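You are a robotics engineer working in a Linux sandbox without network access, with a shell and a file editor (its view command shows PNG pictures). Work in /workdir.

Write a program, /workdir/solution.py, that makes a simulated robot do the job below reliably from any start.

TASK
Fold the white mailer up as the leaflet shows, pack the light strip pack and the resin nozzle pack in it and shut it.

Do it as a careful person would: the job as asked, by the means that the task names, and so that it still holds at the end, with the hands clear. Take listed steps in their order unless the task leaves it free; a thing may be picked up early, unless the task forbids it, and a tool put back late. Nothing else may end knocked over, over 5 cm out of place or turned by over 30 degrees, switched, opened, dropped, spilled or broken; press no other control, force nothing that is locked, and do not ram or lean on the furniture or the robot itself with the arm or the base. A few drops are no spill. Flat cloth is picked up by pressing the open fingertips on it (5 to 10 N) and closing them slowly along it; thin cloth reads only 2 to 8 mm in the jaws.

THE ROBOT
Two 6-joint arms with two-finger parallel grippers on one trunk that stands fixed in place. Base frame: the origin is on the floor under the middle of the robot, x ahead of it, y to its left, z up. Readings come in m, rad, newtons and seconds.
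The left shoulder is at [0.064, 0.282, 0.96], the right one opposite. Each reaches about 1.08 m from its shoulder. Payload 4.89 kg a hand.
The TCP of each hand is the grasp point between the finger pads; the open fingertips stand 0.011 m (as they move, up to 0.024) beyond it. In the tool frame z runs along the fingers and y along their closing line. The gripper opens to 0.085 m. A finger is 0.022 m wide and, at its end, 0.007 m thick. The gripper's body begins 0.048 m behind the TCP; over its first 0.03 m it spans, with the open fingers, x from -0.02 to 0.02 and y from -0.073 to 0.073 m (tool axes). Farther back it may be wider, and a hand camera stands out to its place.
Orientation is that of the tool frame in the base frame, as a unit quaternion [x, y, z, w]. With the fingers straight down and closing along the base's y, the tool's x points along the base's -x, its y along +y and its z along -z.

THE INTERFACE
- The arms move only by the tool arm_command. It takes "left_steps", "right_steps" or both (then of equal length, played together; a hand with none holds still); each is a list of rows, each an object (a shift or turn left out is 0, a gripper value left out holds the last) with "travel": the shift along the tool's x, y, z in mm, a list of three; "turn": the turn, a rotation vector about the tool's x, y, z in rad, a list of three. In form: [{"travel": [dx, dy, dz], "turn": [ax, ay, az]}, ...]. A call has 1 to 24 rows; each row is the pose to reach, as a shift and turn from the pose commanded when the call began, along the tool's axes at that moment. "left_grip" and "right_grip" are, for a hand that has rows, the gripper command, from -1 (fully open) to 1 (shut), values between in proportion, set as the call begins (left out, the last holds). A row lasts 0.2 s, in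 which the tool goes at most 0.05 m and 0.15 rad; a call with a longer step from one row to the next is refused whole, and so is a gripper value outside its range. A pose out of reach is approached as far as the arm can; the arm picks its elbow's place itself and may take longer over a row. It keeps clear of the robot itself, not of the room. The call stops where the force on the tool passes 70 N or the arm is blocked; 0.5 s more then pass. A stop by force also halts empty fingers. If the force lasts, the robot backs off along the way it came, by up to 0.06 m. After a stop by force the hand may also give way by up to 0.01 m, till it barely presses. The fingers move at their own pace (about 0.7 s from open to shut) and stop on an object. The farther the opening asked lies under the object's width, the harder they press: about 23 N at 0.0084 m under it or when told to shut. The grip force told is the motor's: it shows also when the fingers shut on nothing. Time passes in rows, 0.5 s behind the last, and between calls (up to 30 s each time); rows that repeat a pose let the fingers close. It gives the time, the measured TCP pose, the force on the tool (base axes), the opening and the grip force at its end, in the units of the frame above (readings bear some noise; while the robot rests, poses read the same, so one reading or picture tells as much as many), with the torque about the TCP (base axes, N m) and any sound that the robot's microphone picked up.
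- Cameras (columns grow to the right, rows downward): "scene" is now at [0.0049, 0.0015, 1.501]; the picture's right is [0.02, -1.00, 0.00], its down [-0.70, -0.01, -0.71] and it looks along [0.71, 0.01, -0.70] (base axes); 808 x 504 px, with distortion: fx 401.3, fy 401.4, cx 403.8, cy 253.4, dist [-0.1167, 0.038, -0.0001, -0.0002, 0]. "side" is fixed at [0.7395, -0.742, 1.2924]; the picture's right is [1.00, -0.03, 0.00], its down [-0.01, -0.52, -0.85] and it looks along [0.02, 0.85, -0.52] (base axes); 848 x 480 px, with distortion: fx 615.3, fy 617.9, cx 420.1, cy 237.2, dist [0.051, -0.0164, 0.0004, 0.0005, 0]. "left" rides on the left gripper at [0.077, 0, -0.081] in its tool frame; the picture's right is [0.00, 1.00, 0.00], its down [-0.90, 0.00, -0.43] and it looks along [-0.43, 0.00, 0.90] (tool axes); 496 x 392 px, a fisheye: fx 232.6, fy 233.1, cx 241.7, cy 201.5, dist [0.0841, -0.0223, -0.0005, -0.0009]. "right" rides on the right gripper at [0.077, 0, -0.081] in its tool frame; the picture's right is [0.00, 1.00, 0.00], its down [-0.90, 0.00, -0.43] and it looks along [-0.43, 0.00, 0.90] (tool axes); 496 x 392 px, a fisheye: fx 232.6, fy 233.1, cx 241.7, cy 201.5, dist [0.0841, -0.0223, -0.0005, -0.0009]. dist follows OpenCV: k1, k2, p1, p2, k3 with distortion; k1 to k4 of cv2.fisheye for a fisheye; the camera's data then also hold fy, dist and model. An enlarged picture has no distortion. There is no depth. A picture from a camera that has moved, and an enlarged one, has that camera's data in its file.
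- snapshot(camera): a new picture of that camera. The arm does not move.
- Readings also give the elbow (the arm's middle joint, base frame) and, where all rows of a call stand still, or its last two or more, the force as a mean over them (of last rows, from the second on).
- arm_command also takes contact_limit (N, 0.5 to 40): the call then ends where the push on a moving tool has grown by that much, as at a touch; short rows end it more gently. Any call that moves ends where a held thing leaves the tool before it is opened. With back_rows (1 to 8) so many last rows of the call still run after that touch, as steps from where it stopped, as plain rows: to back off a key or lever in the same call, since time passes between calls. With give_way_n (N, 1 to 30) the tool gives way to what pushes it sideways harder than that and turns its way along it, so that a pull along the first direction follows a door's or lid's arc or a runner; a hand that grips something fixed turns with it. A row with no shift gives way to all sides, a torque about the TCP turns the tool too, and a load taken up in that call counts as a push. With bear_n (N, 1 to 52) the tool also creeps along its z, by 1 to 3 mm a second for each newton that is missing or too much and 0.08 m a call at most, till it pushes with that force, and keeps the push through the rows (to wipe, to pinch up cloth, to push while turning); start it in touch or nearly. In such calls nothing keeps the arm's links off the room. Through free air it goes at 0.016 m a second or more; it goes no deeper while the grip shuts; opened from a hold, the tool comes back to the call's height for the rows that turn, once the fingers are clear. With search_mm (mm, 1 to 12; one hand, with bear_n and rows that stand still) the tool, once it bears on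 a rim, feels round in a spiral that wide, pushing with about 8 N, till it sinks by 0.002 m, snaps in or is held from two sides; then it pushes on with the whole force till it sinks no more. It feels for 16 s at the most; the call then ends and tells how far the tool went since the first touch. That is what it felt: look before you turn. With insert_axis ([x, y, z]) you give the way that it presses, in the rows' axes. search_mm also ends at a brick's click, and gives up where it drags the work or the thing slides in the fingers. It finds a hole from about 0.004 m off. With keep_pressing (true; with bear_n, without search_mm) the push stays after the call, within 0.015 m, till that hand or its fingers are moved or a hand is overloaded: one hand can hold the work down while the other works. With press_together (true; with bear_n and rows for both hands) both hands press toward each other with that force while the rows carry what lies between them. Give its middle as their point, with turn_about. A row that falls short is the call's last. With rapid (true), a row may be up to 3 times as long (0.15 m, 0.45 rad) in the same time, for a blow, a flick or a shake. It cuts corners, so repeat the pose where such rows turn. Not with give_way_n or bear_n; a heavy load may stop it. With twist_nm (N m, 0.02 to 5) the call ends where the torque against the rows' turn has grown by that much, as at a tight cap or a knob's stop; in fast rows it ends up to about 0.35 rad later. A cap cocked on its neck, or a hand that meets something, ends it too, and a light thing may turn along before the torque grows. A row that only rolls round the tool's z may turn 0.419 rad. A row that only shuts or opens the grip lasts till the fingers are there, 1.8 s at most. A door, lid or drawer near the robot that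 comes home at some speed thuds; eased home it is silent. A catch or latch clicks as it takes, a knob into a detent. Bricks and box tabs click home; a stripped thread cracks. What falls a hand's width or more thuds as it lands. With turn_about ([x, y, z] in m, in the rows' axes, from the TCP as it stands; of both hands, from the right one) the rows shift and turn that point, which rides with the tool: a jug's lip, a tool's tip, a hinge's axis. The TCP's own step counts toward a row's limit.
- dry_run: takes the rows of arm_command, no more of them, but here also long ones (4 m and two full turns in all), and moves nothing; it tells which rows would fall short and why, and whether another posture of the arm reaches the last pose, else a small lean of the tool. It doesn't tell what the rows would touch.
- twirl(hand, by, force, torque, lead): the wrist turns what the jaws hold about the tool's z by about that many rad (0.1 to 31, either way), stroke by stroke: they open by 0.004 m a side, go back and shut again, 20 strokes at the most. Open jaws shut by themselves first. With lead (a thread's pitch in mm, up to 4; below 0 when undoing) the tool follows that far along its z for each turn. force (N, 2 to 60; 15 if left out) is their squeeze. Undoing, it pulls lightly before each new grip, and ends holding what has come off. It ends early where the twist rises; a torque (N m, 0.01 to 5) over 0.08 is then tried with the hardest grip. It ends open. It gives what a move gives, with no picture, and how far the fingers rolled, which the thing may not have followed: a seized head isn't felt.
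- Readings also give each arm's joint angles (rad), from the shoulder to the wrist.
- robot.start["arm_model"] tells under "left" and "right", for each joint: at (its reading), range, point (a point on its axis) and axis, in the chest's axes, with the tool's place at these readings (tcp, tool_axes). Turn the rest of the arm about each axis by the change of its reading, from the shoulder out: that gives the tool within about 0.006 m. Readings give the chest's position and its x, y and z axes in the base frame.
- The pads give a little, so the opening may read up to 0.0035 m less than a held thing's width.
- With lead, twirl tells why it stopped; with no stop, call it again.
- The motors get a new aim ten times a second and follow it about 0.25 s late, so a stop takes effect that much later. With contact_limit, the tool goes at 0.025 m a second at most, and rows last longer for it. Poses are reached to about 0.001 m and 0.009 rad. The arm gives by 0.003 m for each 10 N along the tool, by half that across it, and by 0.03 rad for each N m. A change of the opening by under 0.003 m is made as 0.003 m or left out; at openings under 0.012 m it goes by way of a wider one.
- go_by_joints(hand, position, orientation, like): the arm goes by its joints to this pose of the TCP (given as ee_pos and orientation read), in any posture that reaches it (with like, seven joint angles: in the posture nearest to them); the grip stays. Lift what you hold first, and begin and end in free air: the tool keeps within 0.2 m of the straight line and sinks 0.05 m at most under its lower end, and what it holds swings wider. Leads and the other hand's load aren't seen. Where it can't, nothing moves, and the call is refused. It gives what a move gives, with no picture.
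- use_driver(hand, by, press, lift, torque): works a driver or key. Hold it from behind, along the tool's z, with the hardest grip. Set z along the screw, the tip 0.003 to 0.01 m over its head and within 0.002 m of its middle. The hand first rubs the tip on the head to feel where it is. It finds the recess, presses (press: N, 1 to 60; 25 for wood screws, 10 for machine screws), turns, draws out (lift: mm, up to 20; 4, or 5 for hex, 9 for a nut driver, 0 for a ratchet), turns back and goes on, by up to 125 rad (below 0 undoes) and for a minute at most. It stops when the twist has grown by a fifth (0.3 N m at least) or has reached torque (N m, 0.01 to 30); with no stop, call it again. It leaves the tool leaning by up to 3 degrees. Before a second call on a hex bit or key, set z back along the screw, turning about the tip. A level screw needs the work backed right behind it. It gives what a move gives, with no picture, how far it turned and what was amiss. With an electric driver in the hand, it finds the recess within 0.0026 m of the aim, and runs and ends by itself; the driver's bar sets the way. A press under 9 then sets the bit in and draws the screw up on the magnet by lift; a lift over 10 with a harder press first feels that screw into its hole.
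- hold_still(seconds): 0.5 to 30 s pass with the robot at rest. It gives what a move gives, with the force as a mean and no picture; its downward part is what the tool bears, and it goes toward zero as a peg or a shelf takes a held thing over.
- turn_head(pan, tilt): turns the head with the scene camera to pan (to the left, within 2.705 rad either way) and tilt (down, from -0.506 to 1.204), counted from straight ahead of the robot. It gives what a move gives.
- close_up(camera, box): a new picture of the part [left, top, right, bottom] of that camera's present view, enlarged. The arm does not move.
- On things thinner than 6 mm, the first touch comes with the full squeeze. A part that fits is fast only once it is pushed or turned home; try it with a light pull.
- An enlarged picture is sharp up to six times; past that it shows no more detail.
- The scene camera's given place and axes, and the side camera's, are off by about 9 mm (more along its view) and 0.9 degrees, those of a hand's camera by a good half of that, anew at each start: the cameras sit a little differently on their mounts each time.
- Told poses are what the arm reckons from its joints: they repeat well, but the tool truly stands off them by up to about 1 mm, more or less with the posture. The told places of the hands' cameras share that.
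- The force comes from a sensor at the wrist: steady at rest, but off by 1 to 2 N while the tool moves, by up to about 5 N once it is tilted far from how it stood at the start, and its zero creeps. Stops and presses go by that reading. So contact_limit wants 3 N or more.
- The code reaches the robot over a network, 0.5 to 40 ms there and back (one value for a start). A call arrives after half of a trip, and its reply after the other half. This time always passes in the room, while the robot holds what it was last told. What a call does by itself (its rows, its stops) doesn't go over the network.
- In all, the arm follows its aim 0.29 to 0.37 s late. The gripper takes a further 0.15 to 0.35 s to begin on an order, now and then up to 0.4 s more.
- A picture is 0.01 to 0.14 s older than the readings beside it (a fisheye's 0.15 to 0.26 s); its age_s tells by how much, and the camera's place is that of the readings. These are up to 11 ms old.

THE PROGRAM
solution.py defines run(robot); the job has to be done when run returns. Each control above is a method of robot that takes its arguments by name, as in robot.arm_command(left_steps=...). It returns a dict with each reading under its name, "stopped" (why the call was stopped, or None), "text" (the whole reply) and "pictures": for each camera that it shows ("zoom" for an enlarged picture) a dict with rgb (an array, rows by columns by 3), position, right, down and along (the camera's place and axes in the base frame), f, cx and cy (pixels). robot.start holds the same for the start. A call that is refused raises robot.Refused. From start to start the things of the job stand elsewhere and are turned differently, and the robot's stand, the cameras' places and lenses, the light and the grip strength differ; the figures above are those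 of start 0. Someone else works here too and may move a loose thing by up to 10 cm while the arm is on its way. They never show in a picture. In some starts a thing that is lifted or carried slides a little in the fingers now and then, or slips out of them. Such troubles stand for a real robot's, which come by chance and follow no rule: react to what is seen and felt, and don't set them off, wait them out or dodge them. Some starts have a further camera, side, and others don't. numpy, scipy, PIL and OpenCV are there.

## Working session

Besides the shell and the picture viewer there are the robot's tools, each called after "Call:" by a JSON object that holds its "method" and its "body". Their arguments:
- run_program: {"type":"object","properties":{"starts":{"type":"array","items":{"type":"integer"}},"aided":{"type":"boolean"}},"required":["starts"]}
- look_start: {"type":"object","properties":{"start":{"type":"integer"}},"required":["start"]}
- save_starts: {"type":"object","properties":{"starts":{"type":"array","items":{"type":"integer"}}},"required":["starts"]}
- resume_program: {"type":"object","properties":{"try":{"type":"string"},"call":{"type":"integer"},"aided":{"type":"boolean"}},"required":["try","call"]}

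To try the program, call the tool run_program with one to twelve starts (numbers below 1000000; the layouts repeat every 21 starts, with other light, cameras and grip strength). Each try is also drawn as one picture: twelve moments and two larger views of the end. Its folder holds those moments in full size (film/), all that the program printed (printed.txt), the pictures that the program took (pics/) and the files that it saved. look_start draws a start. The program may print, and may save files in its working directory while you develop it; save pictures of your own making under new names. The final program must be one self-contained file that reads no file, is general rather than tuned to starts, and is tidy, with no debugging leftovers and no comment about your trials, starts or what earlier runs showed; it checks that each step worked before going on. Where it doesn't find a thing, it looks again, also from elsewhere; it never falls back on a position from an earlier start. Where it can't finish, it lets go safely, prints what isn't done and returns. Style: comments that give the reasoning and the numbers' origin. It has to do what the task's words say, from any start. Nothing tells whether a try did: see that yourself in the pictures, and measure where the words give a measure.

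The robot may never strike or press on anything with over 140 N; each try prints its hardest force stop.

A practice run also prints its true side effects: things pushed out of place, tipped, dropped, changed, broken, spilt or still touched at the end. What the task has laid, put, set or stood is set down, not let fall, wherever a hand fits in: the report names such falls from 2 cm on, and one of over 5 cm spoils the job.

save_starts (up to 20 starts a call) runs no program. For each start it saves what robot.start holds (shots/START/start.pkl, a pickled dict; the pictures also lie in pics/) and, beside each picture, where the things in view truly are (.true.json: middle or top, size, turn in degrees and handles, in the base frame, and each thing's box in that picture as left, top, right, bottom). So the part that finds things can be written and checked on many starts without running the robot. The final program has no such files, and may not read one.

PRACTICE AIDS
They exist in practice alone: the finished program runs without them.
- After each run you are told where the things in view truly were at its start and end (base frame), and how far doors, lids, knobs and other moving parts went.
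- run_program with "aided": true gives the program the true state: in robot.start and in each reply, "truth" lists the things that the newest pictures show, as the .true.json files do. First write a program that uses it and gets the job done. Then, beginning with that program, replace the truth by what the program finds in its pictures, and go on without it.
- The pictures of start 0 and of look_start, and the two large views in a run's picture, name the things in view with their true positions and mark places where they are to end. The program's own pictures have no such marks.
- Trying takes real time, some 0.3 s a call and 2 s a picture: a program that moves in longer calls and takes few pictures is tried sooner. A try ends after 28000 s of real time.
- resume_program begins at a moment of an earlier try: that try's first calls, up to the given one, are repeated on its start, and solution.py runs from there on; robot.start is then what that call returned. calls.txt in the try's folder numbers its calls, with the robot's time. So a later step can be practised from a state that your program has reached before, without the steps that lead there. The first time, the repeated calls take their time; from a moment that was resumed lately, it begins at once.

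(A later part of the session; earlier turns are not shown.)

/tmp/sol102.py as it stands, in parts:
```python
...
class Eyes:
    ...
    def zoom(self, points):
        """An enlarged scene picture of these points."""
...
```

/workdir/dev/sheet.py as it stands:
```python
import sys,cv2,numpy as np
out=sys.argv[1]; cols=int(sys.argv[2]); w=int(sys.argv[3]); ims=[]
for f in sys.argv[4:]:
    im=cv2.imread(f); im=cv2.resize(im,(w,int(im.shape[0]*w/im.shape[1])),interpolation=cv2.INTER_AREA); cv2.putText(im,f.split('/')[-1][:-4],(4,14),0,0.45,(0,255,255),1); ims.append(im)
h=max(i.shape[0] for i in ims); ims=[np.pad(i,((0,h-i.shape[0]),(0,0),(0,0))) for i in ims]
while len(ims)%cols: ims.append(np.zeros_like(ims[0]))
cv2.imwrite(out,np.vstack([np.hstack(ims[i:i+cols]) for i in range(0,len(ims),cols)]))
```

```bash
cd /workdir && sed -n 452,616p src/c_bench.py; ls runs/107_start341/pics/*.png | sed 's/.*\///' | grep -v zoom | grep right | tr '\n' ' '
```

```text
            start = np.r_[self.box.point(BLANK_MIDDLE), self.box.yaw]
            away = self.box.axes @ unit((BLANK_MIDDLE - covered.mean(0)) * (1, 1, 0))
            try:
                self.drag(np.linspace(start, start + np.r_[25 * away, 0], 3))
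                self.survey()
            except Trouble as trouble:
                raise Impasse(f"the blank does not come out from under the duster: {trouble}") from trouble
            before, covered = covered, self.under_duster()
            if len(covered) > 0.8 * len(before):
                raise Impasse("the duster is caught on the blank")

    # ---- handling the packs

    def find_pack(self, name):
        """The pack's frame, v along it. The head looks first, then the hand from above."""
        table, height = self.table, self.box.origin[2]
        for misfit, pack in find_packs(self.eyes.zoom(table.corners), name, self.eyes.greys["scene"], height):
            if misfit < 3 and table.inside(pack.origin) > -40:
                return pack
        places = [self.loose[name].origin] if name in self.loose else []
        for place in places + [table.point((table.front + ahead, table.right + 170, 0)) for ahead in (100, 280)]:
            self.travel(self.lead, self.over(self.lead, place, 180), 85, height=260)
            pack = self.pack_under_hand(name, height)
            if pack and table.inside(pack.origin) > -40:
                return pack
        raise Trouble(f"the {name} is not to be seen")

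    def pack_under_hand(self, name, height):
        side = self.lead
        self.go(side, still=1)
        camera = self.eyes.shot(HAND[side])
        # Near the pack, the fingers shine in its colour.
        for y in np.outer((1, -1), self.hands.opening(side) / 2 + np.array([-4, 14])):
            paint_block(camera, camera.picture["rgb"], self.hands.pose(side), (-14, 14), y, (-20, 24), (0, 0, 0))
        found = find_packs(camera, name, self.eyes.greys[HAND[side]], height)
        self.pack_seen(camera, name, height, found)  #dev
        return found[0][1] if found and found[0][0] < 3 else None

    def over_pack(self, pack, z):
        """The pose with the fingertips z above the pack's underside.

        The hand leans 15 degrees along the pack, as it must in the box to clear the lid. An upright
        hand reaches 900 mm, and 4.7 mm more for each degree that it leans: far off it leans sideways, too.
        """
        side = self.lead
        outward = from_shoulder(side, pack.origin)
        across, along, _ = unit(outward) @ pack.axes
        lacking = np.linalg.norm(outward) - 875 - 4.7 * 15 * along
        out = -side * np.sign(across) * np.clip(lacking / 4.7 / max(abs(across), 0.3), 0, 10)
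        return self.box.local_pose(pack.pose(tips_at((0, 3, z), attitude(out=out, back=-15), 48), side), side)

    def pick(self, name, pack):
        side = self.lead
        yaw = bearing(side, pack.origin) - 90
        pack = Frame(pack.origin, yaw + wrap(pack.yaw - yaw, 180))
        # The hand's own pictures are the more exact, and show whether the pack is still there on the way down.
        heights, clear = [65, 30], 110 if self.flat() else 260
        for _ in range(8):
            aimed = pack
            self.travel(side, self.over_pack(aimed, heights[0]), 66, height=clear)
            pack = self.pack_under_hand(name, aimed.origin[2])
            if pack is None:
                raise Trouble(f"the {name} is not where it was")
            pack = Frame(pack.origin, aimed.yaw + wrap(pack.yaw - aimed.yaw, 180))
            heights, clear = (heights[1:], 0) if pack.near(aimed, 12, 10) else ([65, 30], 110)
            if not heights:
                break
        else:
            raise Trouble(f"the {name} does not stay in its place")
        self.go(side, self.over_pack(pack, 25), step=15)
        lowest = self.over_pack(pack, 9)
        if self.go(side, lowest, step=4, contact_limit=7) or self.short_of(side, lowest) > 3:
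            raise Trouble(f"the fingers find no room beside the {name}")
        self.grip_lightly(name)
        self.carry(self.here(side, (0, 0, 24)), step=8)

    def grip_lightly(self, name):
        """A grip of 2 N bears several times the carton's weight, and one of 4 N may already dent it.

        Each millimetre under its 48 mm adds 2 to 3 N, and the jaws miss their aim by up to half a
        millimetre: so they creep up on it. They make no steps under 3 mm, and open in between.
        """
        side = self.lead
        for opening in np.arange(47.3, 44, -0.2):
            self.go(side, opening=opening, still=6)
            note('  grip %.1f: %.1f %.1f' % (opening, self.hands.opening(side), self.hands.read(side, 'grip_force')))  #dev
            if self.hands.read(side, "grip_force") > 1.7:
                self.hands.carrying = True
                return
            self.go(side, opening=52, still=4)
        raise Trouble(f"the {name} is not in the jaws")

    def has_pack(self):
        """Empty jaws read up to 0.3 N."""
        return self.hands.carrying and self.hands.read(self.lead, "grip_force") > 0.4

    def carry(self, *poses, step=20):
        self.go(self.lead, *poses, step=step)
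        note('  carried %.1f' % self.hands.read(self.lead, 'grip_force'))  #dev
        if not self.has_pack():
            raise Trouble("the pack has slipped out of the jaws")

    def set_down(self):
        """Lowers the pack till it stands on something, and lets go. A touch high up has to be felt twice."""
        side = self.lead
        point, axes = self.here(side)
        lowest = np.r_[point[:2], 6 + tip_depth(48) * -axes[2, 2]], axes
        for _ in range(2):
            if not self.go(side, lowest, step=4, contact_limit=5) or self.here(side)[0][2] < lowest[0][2] + 8:
                break
        self.hands.carrying = False
        self.go(side, opening=54, still=4)
        self.go(side, (np.r_[point[:2], 110], axes), step=12)

    def clear_packs(self, way):
        """Moves a pack aside that lies in the mailer's way, or where the hands will work. True if it did."""
        if self.flat():
            self.loose = {name: self.find_pack(name) for name in PACKS}
        table, goal = self.table, way[-1]
        # Where the right arm hardly reaches the table, the box will have to go to meet it all along the edge.
        strip = 260 * (self.lead == LEFT)
        edges = Mailer(Frame(0 * Z, 0), self.folds).edge_points(0 * EDGE_PANEL)[EDGE_CUT] * (1, 1, 0)
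        now, swept = cKDTree(way[0].point(edges)), cKDTree(np.vstack([frame.point(edges) for frame in way]))

        def room(pack):
            """The flat side flaps end at u = 213 mm, and a hand that leans outward needs 25 mm more."""
            rim = pack.point(PACK_RIM)
            # A pack that the mailer only leaves behind may lie as close as it likes.
            needed = min(20, now.query(rim)[0].min() - 2)
            return min(swept.query(rim)[0].min() - needed, (np.abs(goal.local(rim)) - (238, 200, np.inf)).max(1).min(),
                       table.local(rim)[:, 0].min() - table.front - strip if strip else np.inf)

        in_way = [name for name, pack in self.loose.items() if room(pack) < 0]
        if not in_way:
            return False
        spots = [table.place(x, y) for x in np.arange(table.front + 60, table.back - 60, 10)
                 for y in np.arange(table.right + 42, table.left - 388, 10)]
        spots = [spot for spot in spots if np.linalg.norm(from_shoulder(self.lead, spot.origin)) < 900
                 and room(spot) > 10 and swept.query(spot.point(PACK_RIM))[0].min() > 30]
        for name in sorted(in_way, key=lambda name: table.local(self.loose[name].origin)[1]):
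            free = [spot for spot in spots
                    if not any(crowded(spot, pack) for other, pack in self.loose.items() if other != name)]
            if free:
                pack = self.loose[name]
                spot = min(free, key=lambda spot: np.linalg.norm(spot.origin - pack.origin) - 3 * min(room(spot), 20))
                if strip:
                    corner = table.point((table.back - 90, table.right, 0))
                    spot = min(free, key=lambda spot: np.linalg.norm((spot.origin - corner) @ table.axes * (3, 1, 0)))
                self.pick(name, pack if self.flat() else self.find_pack(name))
                self.carry(self.over_pack(spot, 33))
                self.set_down()
                self.loose[name] = spot
                self.park(self.lead)
                return True
        raise Trouble(f"there is no free place for the {in_way[0]}")


def crowded(*packs):
    """Whether two packs leave each other less than 35 mm at the sides, for the fingers, or 20 mm at the ends."""
    return any((np.abs(a.local(b.point(PACK_RIM))[:, :2]) < (59, 62)).all(1).any() for a, b in (packs, packs[::-1]))


def frame_at(row, point):
    """The frame whose `point` lies at a row's x, y and z, turned by the row's yaw."""
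    return Frame(row[:3] - turn(Z, row[3]) @ point, row[3])
000_right.png 009_right.png 014_right.png 018_right.png 031_right.png 036_right.png 040_right.png 053_right.png 058_right.png 062_right.png 075_right.png 080_right.png 084_right.png 142_right.png 146_right.png 150_right.png 445_right.png 448_right.png 452_right.png 455_right.png 484_right.png 504_right.png 524_right.png 543_right.png 
```

```bash
cd /workdir/runs/107_start341/pics && python3 /workdir/dev/sheet.py /tmp/a.png 4 400 009_right.png 014_right.png 018_right.png 084_right.png 142_right.png 146_right.png 150_right.png 448_right.png 484_right.png 504_right.png 524_right.png 543_right.png
```

```text
(no output)
```

View /tmp/a.png

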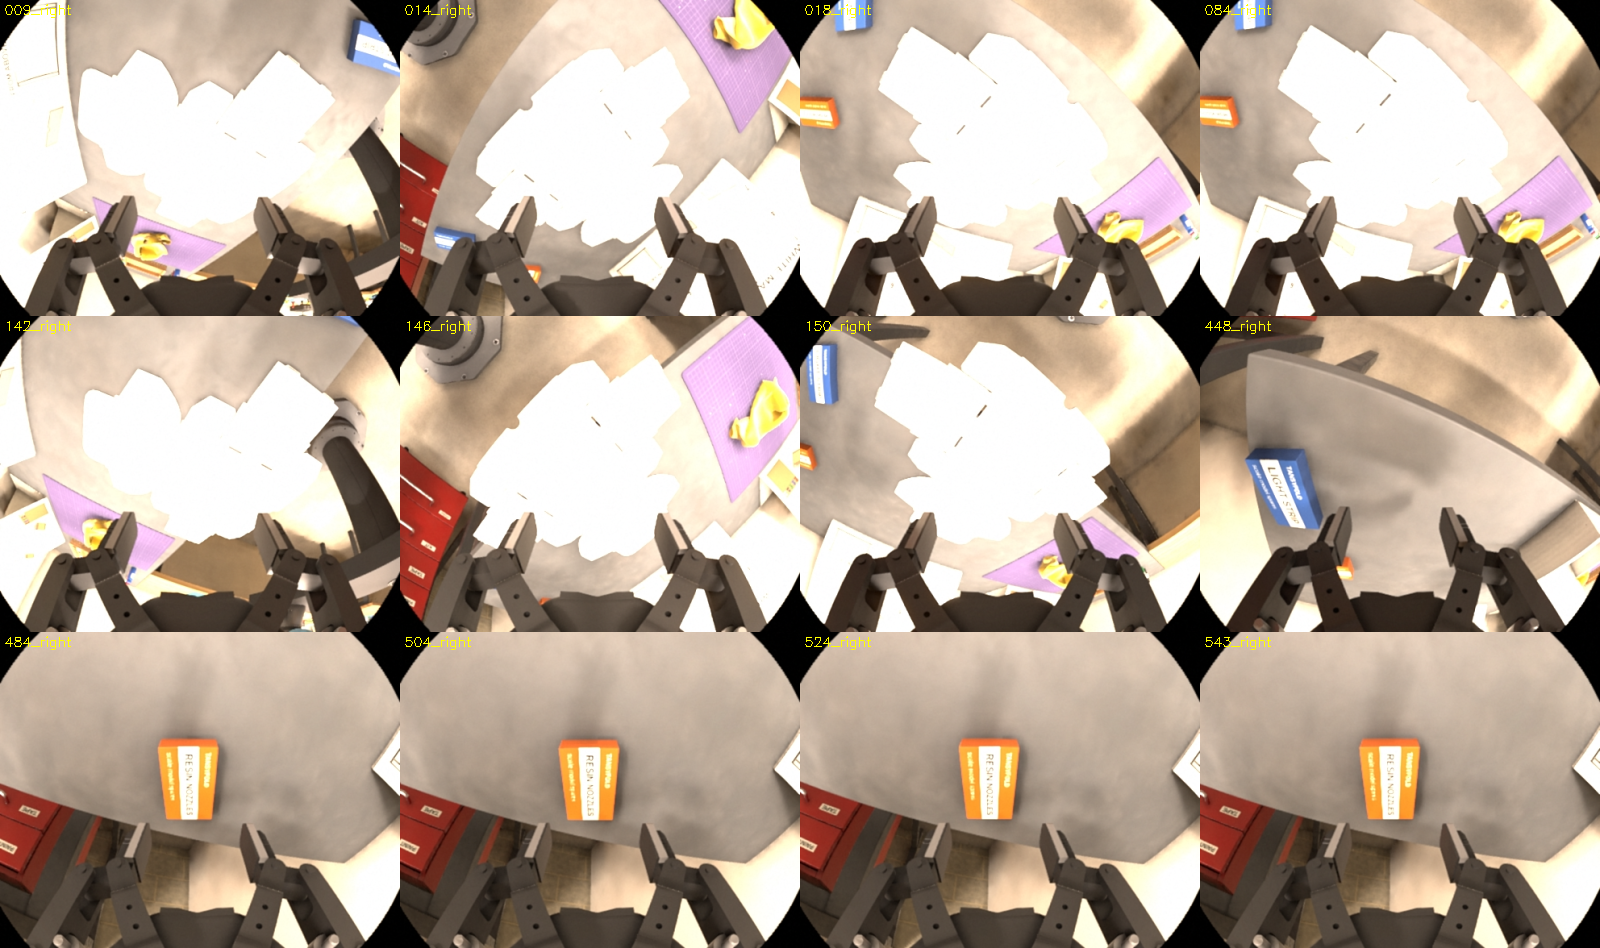

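```bash
cd /workdir && cat dev/vlib.py; ls shots | wc -l; ls shots | tr '\n' ' '; ls shots/0 shots/0/pics; cat runs/107_start341/pics/484_right.json; python3 - <<'E'
import cv2,numpy as np
im=cv2.imread('/workdir/runs/107_start341/pics/484_right.png')[...,::-1]
print(im[200,262],im[180,210],im[138,232],im[100,100])
im=cv2.imread('/workdir/runs/107_start341/pics/084_right.png')[...,::-1]
print(im[100,100],im[100,350],im[30,200], im[220,100])
E
```

```text
import sys,glob,pickle,json,time,numpy as np,cv2
sys.path.insert(0,'/workdir/dev')
exec(''.join(open(f).read() for f in sorted(glob.glob('/workdir/src/*.py'))))
np.set_printoptions(precision=2,suppress=True,linewidth=200)
def overlay(cam,m,k=1.0,reach=2):
    im=cv2.resize(cam.picture['rgb'][...,::-1],None,fx=k,fy=k,interpolation=cv2.INTER_CUBIC).copy()
    sh,f,px,st=m.edges(cam); off,s=find_steps(cam,px[sh],st[sh],reach)
    for p,q in zip(px[sh],s): cv2.circle(im,tuple(int(v) for v in np.round(((p+0.5)*k-0.5)*8)),10,(0,200,0) if q>0.5 else (0,0,255),-1,cv2.LINE_AA,3)
    return im
def true_frame(T):
    # averages all flat panel centres for finer resolution
    m=[t for t in T if t['name']=='white mailer'][0]; c=np.array(m['centre'])*1000
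    loc={'inner wall':(183.0,0),'wall top':(150.6,0),'outer wall':(117.6,0)}
    P=[(0,0)];Q=[c[:2]]
    for t in T:
        n=t['name'].replace('white mailer ','')
        if abs(t.get('now',9))>2: continue
        p={'front wall':(0,-83.6),'back wall':(0,83.6),'lid':(0,165.35),'tuck flap':(0,243.9)}.get(n)
        for k,v in loc.items():
            if n.endswith(k): p=(v[0]*(1 if n.startswith('right') else -1),0)
        if p: P.append(p);Q.append(np.array(t['centre'][:2])*1000)
    P=np.array(P,float)@[1,1j];Q=np.array(Q)@[1,1j]
    if len(P)<3: return Frame([*c[:2],730],m['yaw'])
    r=((Q-Q.mean())*(P-P.mean()).conj()).sum(); r/=abs(r); o=Q.mean()-r*P.mean()
    return Frame([o.real,o.imag,730],np.degrees(np.angle(r)))
def stream(r):
    f=open(f'/workdir/runs/{r}/data.pkl','rb'); out=[]
    while True:
        try: out.append(pickle.load(f))
        except EOFError: return out
def fat(p):
    p=dict(p); p['rgb']=cv2.imdecode(p['rgb'],1)
    if 'hands' in p: p['hands']=cv2.imdecode(p['hands'],0)
    return p
def pic(r,n):
    p=json.load(open(f'/workdir/runs/{r}/pics/{n}.json')); p['rgb']=cv2.imread(f'/workdir/runs/{r}/pics/{n}.png')[...,::-1].copy(); return p
40
0 1 10 104 11 12 125 13 14 146 15 16 167 17 18 188 19 2 20 22 23 3 30 32 36 4 40 41 43 5 51 6 62 64 7 72 8 83 85 9 shots/0:
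pics
start.pkl

shots/0/pics:
000_left.json
000_left.png
000_left.true.json
000_right.json
000_right.png
000_right.true.json
000_scene.json
000_scene.png
000_scene.true.json
000_side.json
000_side.png
000_side.true.json
{"position": [0.823, -0.214, 0.8708], "right": [0.942, 0.3355, 0.0037], "down": [0.2537, -0.7196, 0.6464], "along": [0.2196, -0.608, -0.7629], "f": 232.6, "cx": 241.7, "cy": 201.5, "fy": 233.1, "dist": [0.0841, -0.0223, -0.0005, -0.0009], "model": "fisheye", "age_s": 0.2}[255 168  49] [255 250 152] [254 121  54] [198 179 159]
[254 253 250] [255 240 218] [195 175 155] [169 151 134]
```

Call:
{"method": "save_starts", "body": {"starts": [341,400,401,402,403,404,405,406,407,408,409,410,411,412,413,414,415,416,417,418]}}

```text
shots/341: start.pkl, pics/000_scene.true.json, pics/000_right.true.json, pics/000_left.true.json, pics/000_side.true.json
shots/400: start.pkl, pics/000_scene.true.json, pics/000_right.true.json, pics/000_left.true.json, pics/000_side.true.json
shots/401: start.pkl, pics/000_scene.true.json, pics/000_right.true.json, pics/000_left.true.json, pics/000_side.true.json
shots/402: start.pkl, pics/000_scene.true.json, pics/000_right.true.json, pics/000_left.true.json, pics/000_side.true.json
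shots/403: start.pkl, pics/000_scene.true.json, pics/000_right.true.json, pics/000_left.true.json, pics/000_side.true.json
shots/404: start.pkl, pics/000_scene.true.json, pics/000_right.true.json, pics/000_left.true.json, pics/000_side.true.json
shots/405: start.pkl, pics/000_scene.true.json, pics/000_right.true.json, pics/000_left.true.json, pics/000_side.true.json
shots/406: start.pkl, pics/000_scene.true.json, pics/000_right.true.json, pics/000_left.true.json, pics/000_side.true.json
shots/407: start.pkl, pics/000_scene.true.json, pics/000_right.true.json, pics/000_left.true.json, pics/000_side.true.json
shots/408: start.pkl, pics/000_scene.true.json, pics/000_right.true.json, pics/000_left.true.json, pics/000_side.true.json
shots/409: start.pkl, pics/000_scene.true.json, pics/000_right.true.json, pics/000_left.true.json, pics/000_side.true.json
shots/410: start.pkl, pics/000_scene.true.json, pics/000_right.true.json, pics/000_left.true.json, pics/000_side.true.json
shots/411: start.pkl, pics/000_scene.true.json, pics/000_right.true.json, pics/000_left.true.json, pics/000_side.true.json
shots/412: start.pkl, pics/000_scene.true.json, pics/000_right.true.json, pics/000_left.true.json, pics/000_side.true.json
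shots/413: start.pkl, pics/000_scene.true.json, pics/000_right.true.json, pics/000_left.true.json, pics/000_side.true.json
shots/414: start.pkl, pics/000_scene.true.json, pics/000_right.true.json, pics/000_left.true.json, pics/000_side.true.json
shots/415: start.pkl, pics/000_scene.true.json, pics/000_right.true.json, pics/000_left.true.json, pics/000_side.true.json
shots/416: start.pkl, pics/000_scene.true.json, pics/000_right.true.json, pics/000_left.true.json, pics/000_side.true.json
shots/417: start.pkl, pics/000_scene.true.json, pics/000_right.true.json, pics/000_left.true.json, pics/000_side.true.json
shots/418: start.pkl, pics/000_scene.true.json, pics/000_right.true.json, pics/000_left.true.json, pics/000_side.true.json
```

```bash
cd /workdir && cat > dev/expo.py <<'E'
import glob,cv2,numpy as np,json,re
rows={}
for d in sorted(glob.glob('/workdir/runs/*_start*')):
    n=int(d.split('/')[-1][:3]); s=int(d.split('start')[1])
    if n<63: continue
    hand='left' if s%21==20 else 'right'
    f=sorted(glob.glob(d+f'/pics/*_{hand}.png'))
    f=[x for x in f if not x.split('/')[-1].startswith('000')]
    if len(f)<3: continue
    im=cv2.imread(f[2])[...,::-1]; w=im.min(2)
    c=w[20:220,90:420]
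    t,_=cv2.threshold(c,0,255,cv2.THRESH_OTSU)
    z=sorted(glob.glob(d+'/pics/*zoom.png'))
    if not z: continue
    zi=cv2.imread(z[0])[...,::-1]; zw=zi.min(2); tz,_=cv2.threshold(zw,0,255,cv2.THRESH_OTSU)
    rows[s]=(n,np.median(im[20:220,90:420][c<=t],axis=0),np.median(im[20:220,90:420][c>t],axis=0),np.median(zi[zw<=tz],axis=0),np.median(zi[zw>tz],axis=0))
L=sorted(rows.items(),key=lambda kv:kv[1][1][0])
print(len(L))
for s,r in L[:6]+L[-14:]: print(s,s%21,*r)
print('scene')
L=sorted(rows.items(),key=lambda kv:kv[1][3][0])
for s,r in L[:3]+L[-4:]: print(s,s%21,*r)
E
python3 dev/expo.py; python3 dev/sheet.py /tmp/b.png 7 220 shots/{341,400,401,402,403,404,405,406,407,408,409,410,411,412,413,414,415,416,417,418}/pics/000_right.png
```

```text
88
115 10 69 [90. 84. 77.] [214. 205. 189.] [79. 77. 76.] [200. 196. 179.]
302 8 91 [96. 87. 78.] [233. 219. 200.] [83. 79. 86.] [219. 222. 212.]
318 3 99 [97. 92. 82.] [233. 229. 211.] [87. 82. 75.] [230. 217. 190.]
334 19 102 [97. 87. 77.] [218. 208. 191.] [80. 75. 71.] [212. 197. 179.]
3 3 75 [98. 91. 84.] [228. 223. 210.] [73. 71. 69.] [197. 189. 175.]
330 15 102 [98. 91. 79.] [235. 224. 201.] [88. 82. 74.] [227. 209. 183.]
0 0 77 [133. 122. 111.] [255. 254. 238.] [93. 90. 92.] [227. 225. 210.]
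320 5 99 [134. 127. 117.] [252. 242. 219.] [97. 90. 86.] [228. 211. 190.]
329 14 102 [134. 126. 111.] [255. 255. 254.] [87. 78. 76.] [224. 209. 187.]
107 2 69 [135. 138. 133.] [251. 253. 247.] [101.  96.  91.] [238. 227. 204.]
118 13 69 [135. 129. 120.] [255. 254. 250.] [92. 81. 79.] [230. 211. 188.]
41 20 85 [135. 127. 118.] [253. 240. 221.] [89. 82. 75.] [217. 195. 174.]
328 13 102 [136. 123. 106.] [254. 246. 219.] [88. 81. 80.] [216. 205. 185.]
314 20 101 [140. 133. 124.] [255. 253. 234.] [92. 90. 84.] [223. 212. 191.]
62 20 100 [142. 131. 120.] [255. 245. 222.] [91. 86. 78.] [221. 205. 181.]
306 12 91 [144. 133. 119.] [255. 255. 254.] [96. 90. 86.] [232. 219. 194.]
116 11 63 [146. 129. 110.] [255. 254. 252.] [87. 79. 76.] [230. 218. 196.]
356 20 107 [148. 138. 128.] [255. 254. 240.] [77. 83. 83.] [188. 196. 189.]
117 12 69 [149. 146. 141.] [255. 255. 253.] [93. 88. 84.] [224. 212. 190.]
341 5 107 [219. 194. 170.] [255. 255. 254.] [103.  98.  94.] [241. 228. 208.]
scene
335 20 102 [124. 119. 111.] [230. 222. 203.] [70. 64. 58.] [176. 160. 141.]
3 3 75 [98. 91. 84.] [228. 223. 210.] [73. 71. 69.] [197. 189. 175.]
206 17 70 [120. 109.  92.] [255. 255. 248.] [77. 71. 70.] [195. 184. 166.]
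341 5 107 [219. 194. 170.] [255. 255. 254.] [103.  98.  94.] [241. 228. 208.]
321 6 99 [119. 112. 101.] [238. 236. 220.] [104.  96.  90.] [252. 235. 212.]
119 14 69 [107.  95.  81.] [224. 219. 206.] [106.  92.  93.] [255. 247. 228.]
344 8 107 [113. 106.  94.] [254. 253. 237.] [118. 104. 104.] [255. 255. 246.]
```

View /tmp/b.png

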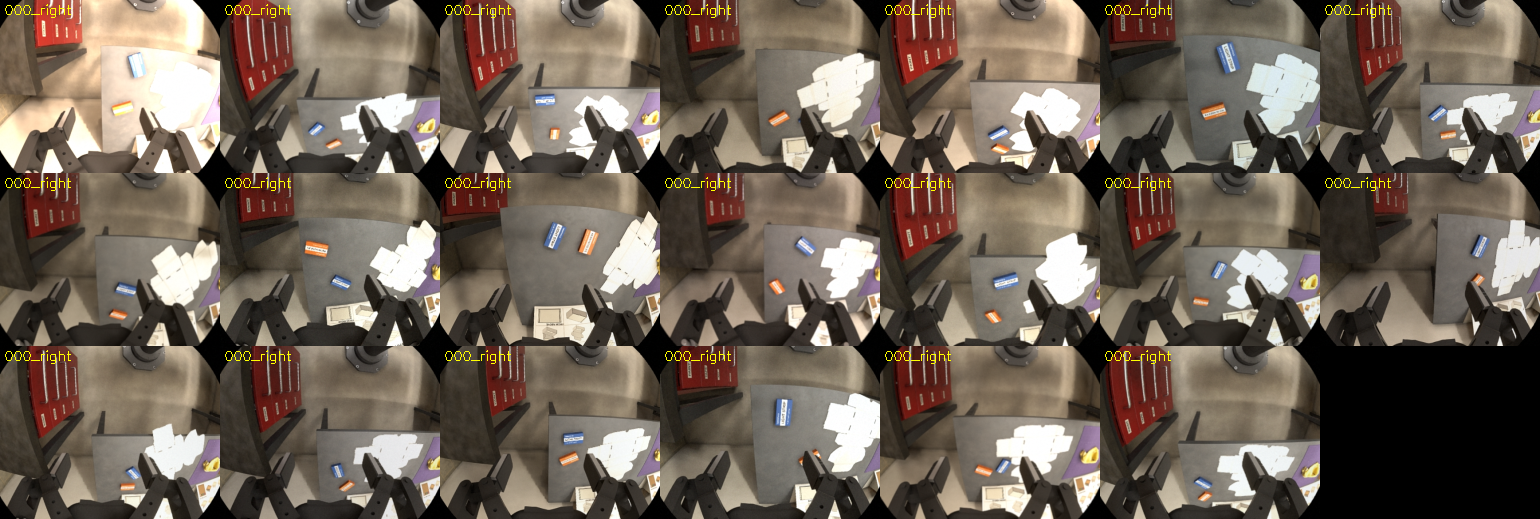

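Call:
{"method": "save_starts", "body": {"starts": [420,421,422,423,424,425,426,427,428,429,430,431,432,433,434,435,436,437,438,439]}}

```text
shots/420: start.pkl, pics/000_scene.true.json, pics/000_right.true.json, pics/000_left.true.json, pics/000_side.true.json
shots/421: start.pkl, pics/000_scene.true.json, pics/000_right.true.json, pics/000_left.true.json, pics/000_side.true.json
shots/422: start.pkl, pics/000_scene.true.json, pics/000_right.true.json, pics/000_left.true.json, pics/000_side.true.json
shots/423: start.pkl, pics/000_scene.true.json, pics/000_right.true.json, pics/000_left.true.json, pics/000_side.true.json
shots/424: start.pkl, pics/000_scene.true.json, pics/000_right.true.json, pics/000_left.true.json, pics/000_side.true.json
shots/425: start.pkl, pics/000_scene.true.json, pics/000_right.true.json, pics/000_left.true.json, pics/000_side.true.json
shots/426: start.pkl, pics/000_scene.true.json, pics/000_right.true.json, pics/000_left.true.json, pics/000_side.true.json
shots/427: start.pkl, pics/000_scene.true.json, pics/000_right.true.json, pics/000_left.true.json, pics/000_side.true.json
shots/428: start.pkl, pics/000_scene.true.json, pics/000_right.true.json, pics/000_left.true.json, pics/000_side.true.json
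shots/429: start.pkl, pics/000_scene.true.json, pics/000_right.true.json, pics/000_left.true.json, pics/000_side.true.json
shots/430: start.pkl, pics/000_scene.true.json, pics/000_right.true.json, pics/000_left.true.json, pics/000_side.true.json
shots/431: start.pkl, pics/000_scene.true.json, pics/000_right.true.json, pics/000_left.true.json, pics/000_side.true.json
shots/432: start.pkl, pics/000_scene.true.json, pics/000_right.true.json, pics/000_left.true.json, pics/000_side.true.json
shots/433: start.pkl, pics/000_scene.true.json, pics/000_right.true.json, pics/000_left.true.json, pics/000_side.true.json
shots/434: start.pkl, pics/000_scene.true.json, pics/000_right.true.json, pics/000_left.true.json, pics/000_side.true.json
shots/435: start.pkl, pics/000_scene.true.json, pics/000_right.true.json, pics/000_left.true.json, pics/000_side.true.json
shots/436: start.pkl, pics/000_scene.true.json, pics/000_right.true.json, pics/000_left.true.json, pics/000_side.true.json
shots/437: start.pkl, pics/000_scene.true.json, pics/000_right.true.json, pics/000_left.true.json, pics/000_side.true.json
shots/438: start.pkl, pics/000_scene.true.json, pics/000_right.true.json, pics/000_left.true.json, pics/000_side.true.json
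shots/439: start.pkl, pics/000_scene.true.json, pics/000_right.true.json, pics/000_left.true.json, pics/000_side.true.json
```

Call:
{"method": "save_starts", "body": {"starts": [440,441,442,443,444,445,446,447,448,449,450,451,452,453,454,455,456,457,458,459]}}

```text
shots/440: start.pkl, pics/000_scene.true.json, pics/000_right.true.json, pics/000_left.true.json, pics/000_side.true.json
shots/441: start.pkl, pics/000_scene.true.json, pics/000_right.true.json, pics/000_left.true.json, pics/000_side.true.json
shots/442: start.pkl, pics/000_scene.true.json, pics/000_right.true.json, pics/000_left.true.json, pics/000_side.true.json
shots/443: start.pkl, pics/000_scene.true.json, pics/000_right.true.json, pics/000_left.true.json, pics/000_side.true.json
shots/444: start.pkl, pics/000_scene.true.json, pics/000_right.true.json, pics/000_left.true.json, pics/000_side.true.json
shots/445: start.pkl, pics/000_scene.true.json, pics/000_right.true.json, pics/000_left.true.json, pics/000_side.true.json
shots/446: start.pkl, pics/000_scene.true.json, pics/000_right.true.json, pics/000_left.true.json, pics/000_side.true.json
shots/447: start.pkl, pics/000_scene.true.json, pics/000_right.true.json, pics/000_left.true.json, pics/000_side.true.json
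shots/448: start.pkl, pics/000_scene.true.json, pics/000_right.true.json, pics/000_left.true.json, pics/000_side.true.json
shots/449: start.pkl, pics/000_scene.true.json, pics/000_right.true.json, pics/000_left.true.json, pics/000_side.true.json
shots/450: start.pkl, pics/000_scene.true.json, pics/000_right.true.json, pics/000_left.true.json, pics/000_side.true.json
shots/451: start.pkl, pics/000_scene.true.json, pics/000_right.true.json, pics/000_left.true.json, pics/000_side.true.json
shots/452: start.pkl, pics/000_scene.true.json, pics/000_right.true.json, pics/000_left.true.json, pics/000_side.true.json
shots/453: start.pkl, pics/000_scene.true.json, pics/000_right.true.json, pics/000_left.true.json, pics/000_side.true.json
shots/454: start.pkl, pics/000_scene.true.json, pics/000_right.true.json, pics/000_left.true.json, pics/000_side.true.json
shots/455: start.pkl, pics/000_scene.true.json, pics/000_right.true.json, pics/000_left.true.json, pics/000_side.true.json
shots/456: start.pkl, pics/000_scene.true.json, pics/000_right.true.json, pics/000_left.true.json, pics/000_side.true.json
shots/457: start.pkl, pics/000_scene.true.json, pics/000_right.true.json, pics/000_left.true.json, pics/000_side.true.json
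shots/458: start.pkl, pics/000_scene.true.json, pics/000_right.true.json, pics/000_left.true.json, pics/000_side.true.json
shots/459: start.pkl, pics/000_scene.true.json, pics/000_right.true.json, pics/000_left.true.json, pics/000_side.true.json
```

Call:
{"method": "save_starts", "body": {"starts": [460,461,462,463,464,465,466,467,468,469,470,471,472,473,474,475,476,477,478,479]}}

```text
shots/460: start.pkl, pics/000_scene.true.json, pics/000_right.true.json, pics/000_left.true.json, pics/000_side.true.json
shots/461: start.pkl, pics/000_scene.true.json, pics/000_right.true.json, pics/000_left.true.json, pics/000_side.true.json
shots/462: start.pkl, pics/000_scene.true.json, pics/000_right.true.json, pics/000_left.true.json, pics/000_side.true.json
shots/463: start.pkl, pics/000_scene.true.json, pics/000_right.true.json, pics/000_left.true.json, pics/000_side.true.json
shots/464: start.pkl, pics/000_scene.true.json, pics/000_right.true.json, pics/000_left.true.json, pics/000_side.true.json
shots/465: start.pkl, pics/000_scene.true.json, pics/000_right.true.json, pics/000_left.true.json, pics/000_side.true.json
shots/466: start.pkl, pics/000_scene.true.json, pics/000_right.true.json, pics/000_left.true.json, pics/000_side.true.json
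shots/467: start.pkl, pics/000_scene.true.json, pics/000_right.true.json, pics/000_left.true.json, pics/000_side.true.json
shots/468: start.pkl, pics/000_scene.true.json, pics/000_right.true.json, pics/000_left.true.json, pics/000_side.true.json
shots/469: start.pkl, pics/000_scene.true.json, pics/000_right.true.json, pics/000_left.true.json, pics/000_side.true.json
shots/470: start.pkl, pics/000_scene.true.json, pics/000_right.true.json, pics/000_left.true.json, pics/000_side.true.json
shots/471: start.pkl, pics/000_scene.true.json, pics/000_right.true.json, pics/000_left.true.json, pics/000_side.true.json
shots/472: start.pkl, pics/000_scene.true.json, pics/000_right.true.json, pics/000_left.true.json, pics/000_side.true.json
shots/473: start.pkl, pics/000_scene.true.json, pics/000_right.true.json, pics/000_left.true.json, pics/000_side.true.json
shots/474: start.pkl, pics/000_scene.true.json, pics/000_right.true.json, pics/000_left.true.json, pics/000_side.true.json
shots/475: start.pkl, pics/000_scene.true.json, pics/000_right.true.json, pics/000_left.true.json, pics/000_side.true.json
shots/476: start.pkl, pics/000_scene.true.json, pics/000_right.true.json, pics/000_left.true.json, pics/000_side.true.json
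shots/477: start.pkl, pics/000_scene.true.json, pics/000_right.true.json, pics/000_left.true.json, pics/000_side.true.json
shots/478: start.pkl, pics/000_scene.true.json, pics/000_right.true.json, pics/000_left.true.json, pics/000_side.true.json
shots/479: start.pkl, pics/000_scene.true.json, pics/000_right.true.json, pics/000_left.true.json, pics/000_side.true.json
```

Call:
{"method": "save_starts", "body": {"starts": [480,481,482,483,484,485,486,487,488,489,490,491,492,493,494,495,496,497,498,499]}}

```text
shots/480: start.pkl, pics/000_scene.true.json, pics/000_right.true.json, pics/000_left.true.json, pics/000_side.true.json
shots/481: start.pkl, pics/000_scene.true.json, pics/000_right.true.json, pics/000_left.true.json, pics/000_side.true.json
shots/482: start.pkl, pics/000_scene.true.json, pics/000_right.true.json, pics/000_left.true.json, pics/000_side.true.json
shots/483: start.pkl, pics/000_scene.true.json, pics/000_right.true.json, pics/000_left.true.json, pics/000_side.true.json
shots/484: start.pkl, pics/000_scene.true.json, pics/000_right.true.json, pics/000_left.true.json, pics/000_side.true.json
shots/485: start.pkl, pics/000_scene.true.json, pics/000_right.true.json, pics/000_left.true.json, pics/000_side.true.json
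shots/486: start.pkl, pics/000_scene.true.json, pics/000_right.true.json, pics/000_left.true.json, pics/000_side.true.json
shots/487: start.pkl, pics/000_scene.true.json, pics/000_right.true.json, pics/000_left.true.json, pics/000_side.true.json
shots/488: start.pkl, pics/000_scene.true.json, pics/000_right.true.json, pics/000_left.true.json, pics/000_side.true.json
shots/489: start.pkl, pics/000_scene.true.json, pics/000_right.true.json, pics/000_left.true.json, pics/000_side.true.json
shots/490: start.pkl, pics/000_scene.true.json, pics/000_right.true.json, pics/000_left.true.json, pics/000_side.true.json
shots/491: start.pkl, pics/000_scene.true.json, pics/000_right.true.json, pics/000_left.true.json, pics/000_side.true.json
shots/492: start.pkl, pics/000_scene.true.json, pics/000_right.true.json, pics/000_left.true.json, pics/000_side.true.json
shots/493: start.pkl, pics/000_scene.true.json, pics/000_right.true.json, pics/000_left.true.json, pics/000_side.true.json
shots/494: start.pkl, pics/000_scene.true.json, pics/000_right.true.json, pics/000_left.true.json, pics/000_side.true.json
shots/495: start.pkl, pics/000_scene.true.json, pics/000_right.true.json, pics/000_left.true.json, pics/000_side.true.json
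shots/496: start.pkl, pics/000_scene.true.json, pics/000_right.true.json, pics/000_left.true.json, pics/000_side.true.json
shots/497: start.pkl, pics/000_scene.true.json, pics/000_right.true.json, pics/000_left.true.json, pics/000_side.true.json
shots/498: start.pkl, pics/000_scene.true.json, pics/000_right.true.json, pics/000_left.true.json, pics/000_side.true.json
shots/499: start.pkl, pics/000_scene.true.json, pics/000_right.true.json, pics/000_left.true.json, pics/000_side.true.json
```

```bash
cd /workdir && ls && cmp solution.py /tmp/sol102.py && echo same && wc -l solution.py src/* && diff -r src /tmp/src102 && echo srcsame
```

```text
dev
pics
runs
shots
solution.py
src
start0
same
  2010 solution.py
   305 src/a_core.py
   499 src/b_vision.py
   616 src/c_bench.py
   622 src/d_job.py
  4052 total
srcsame
```

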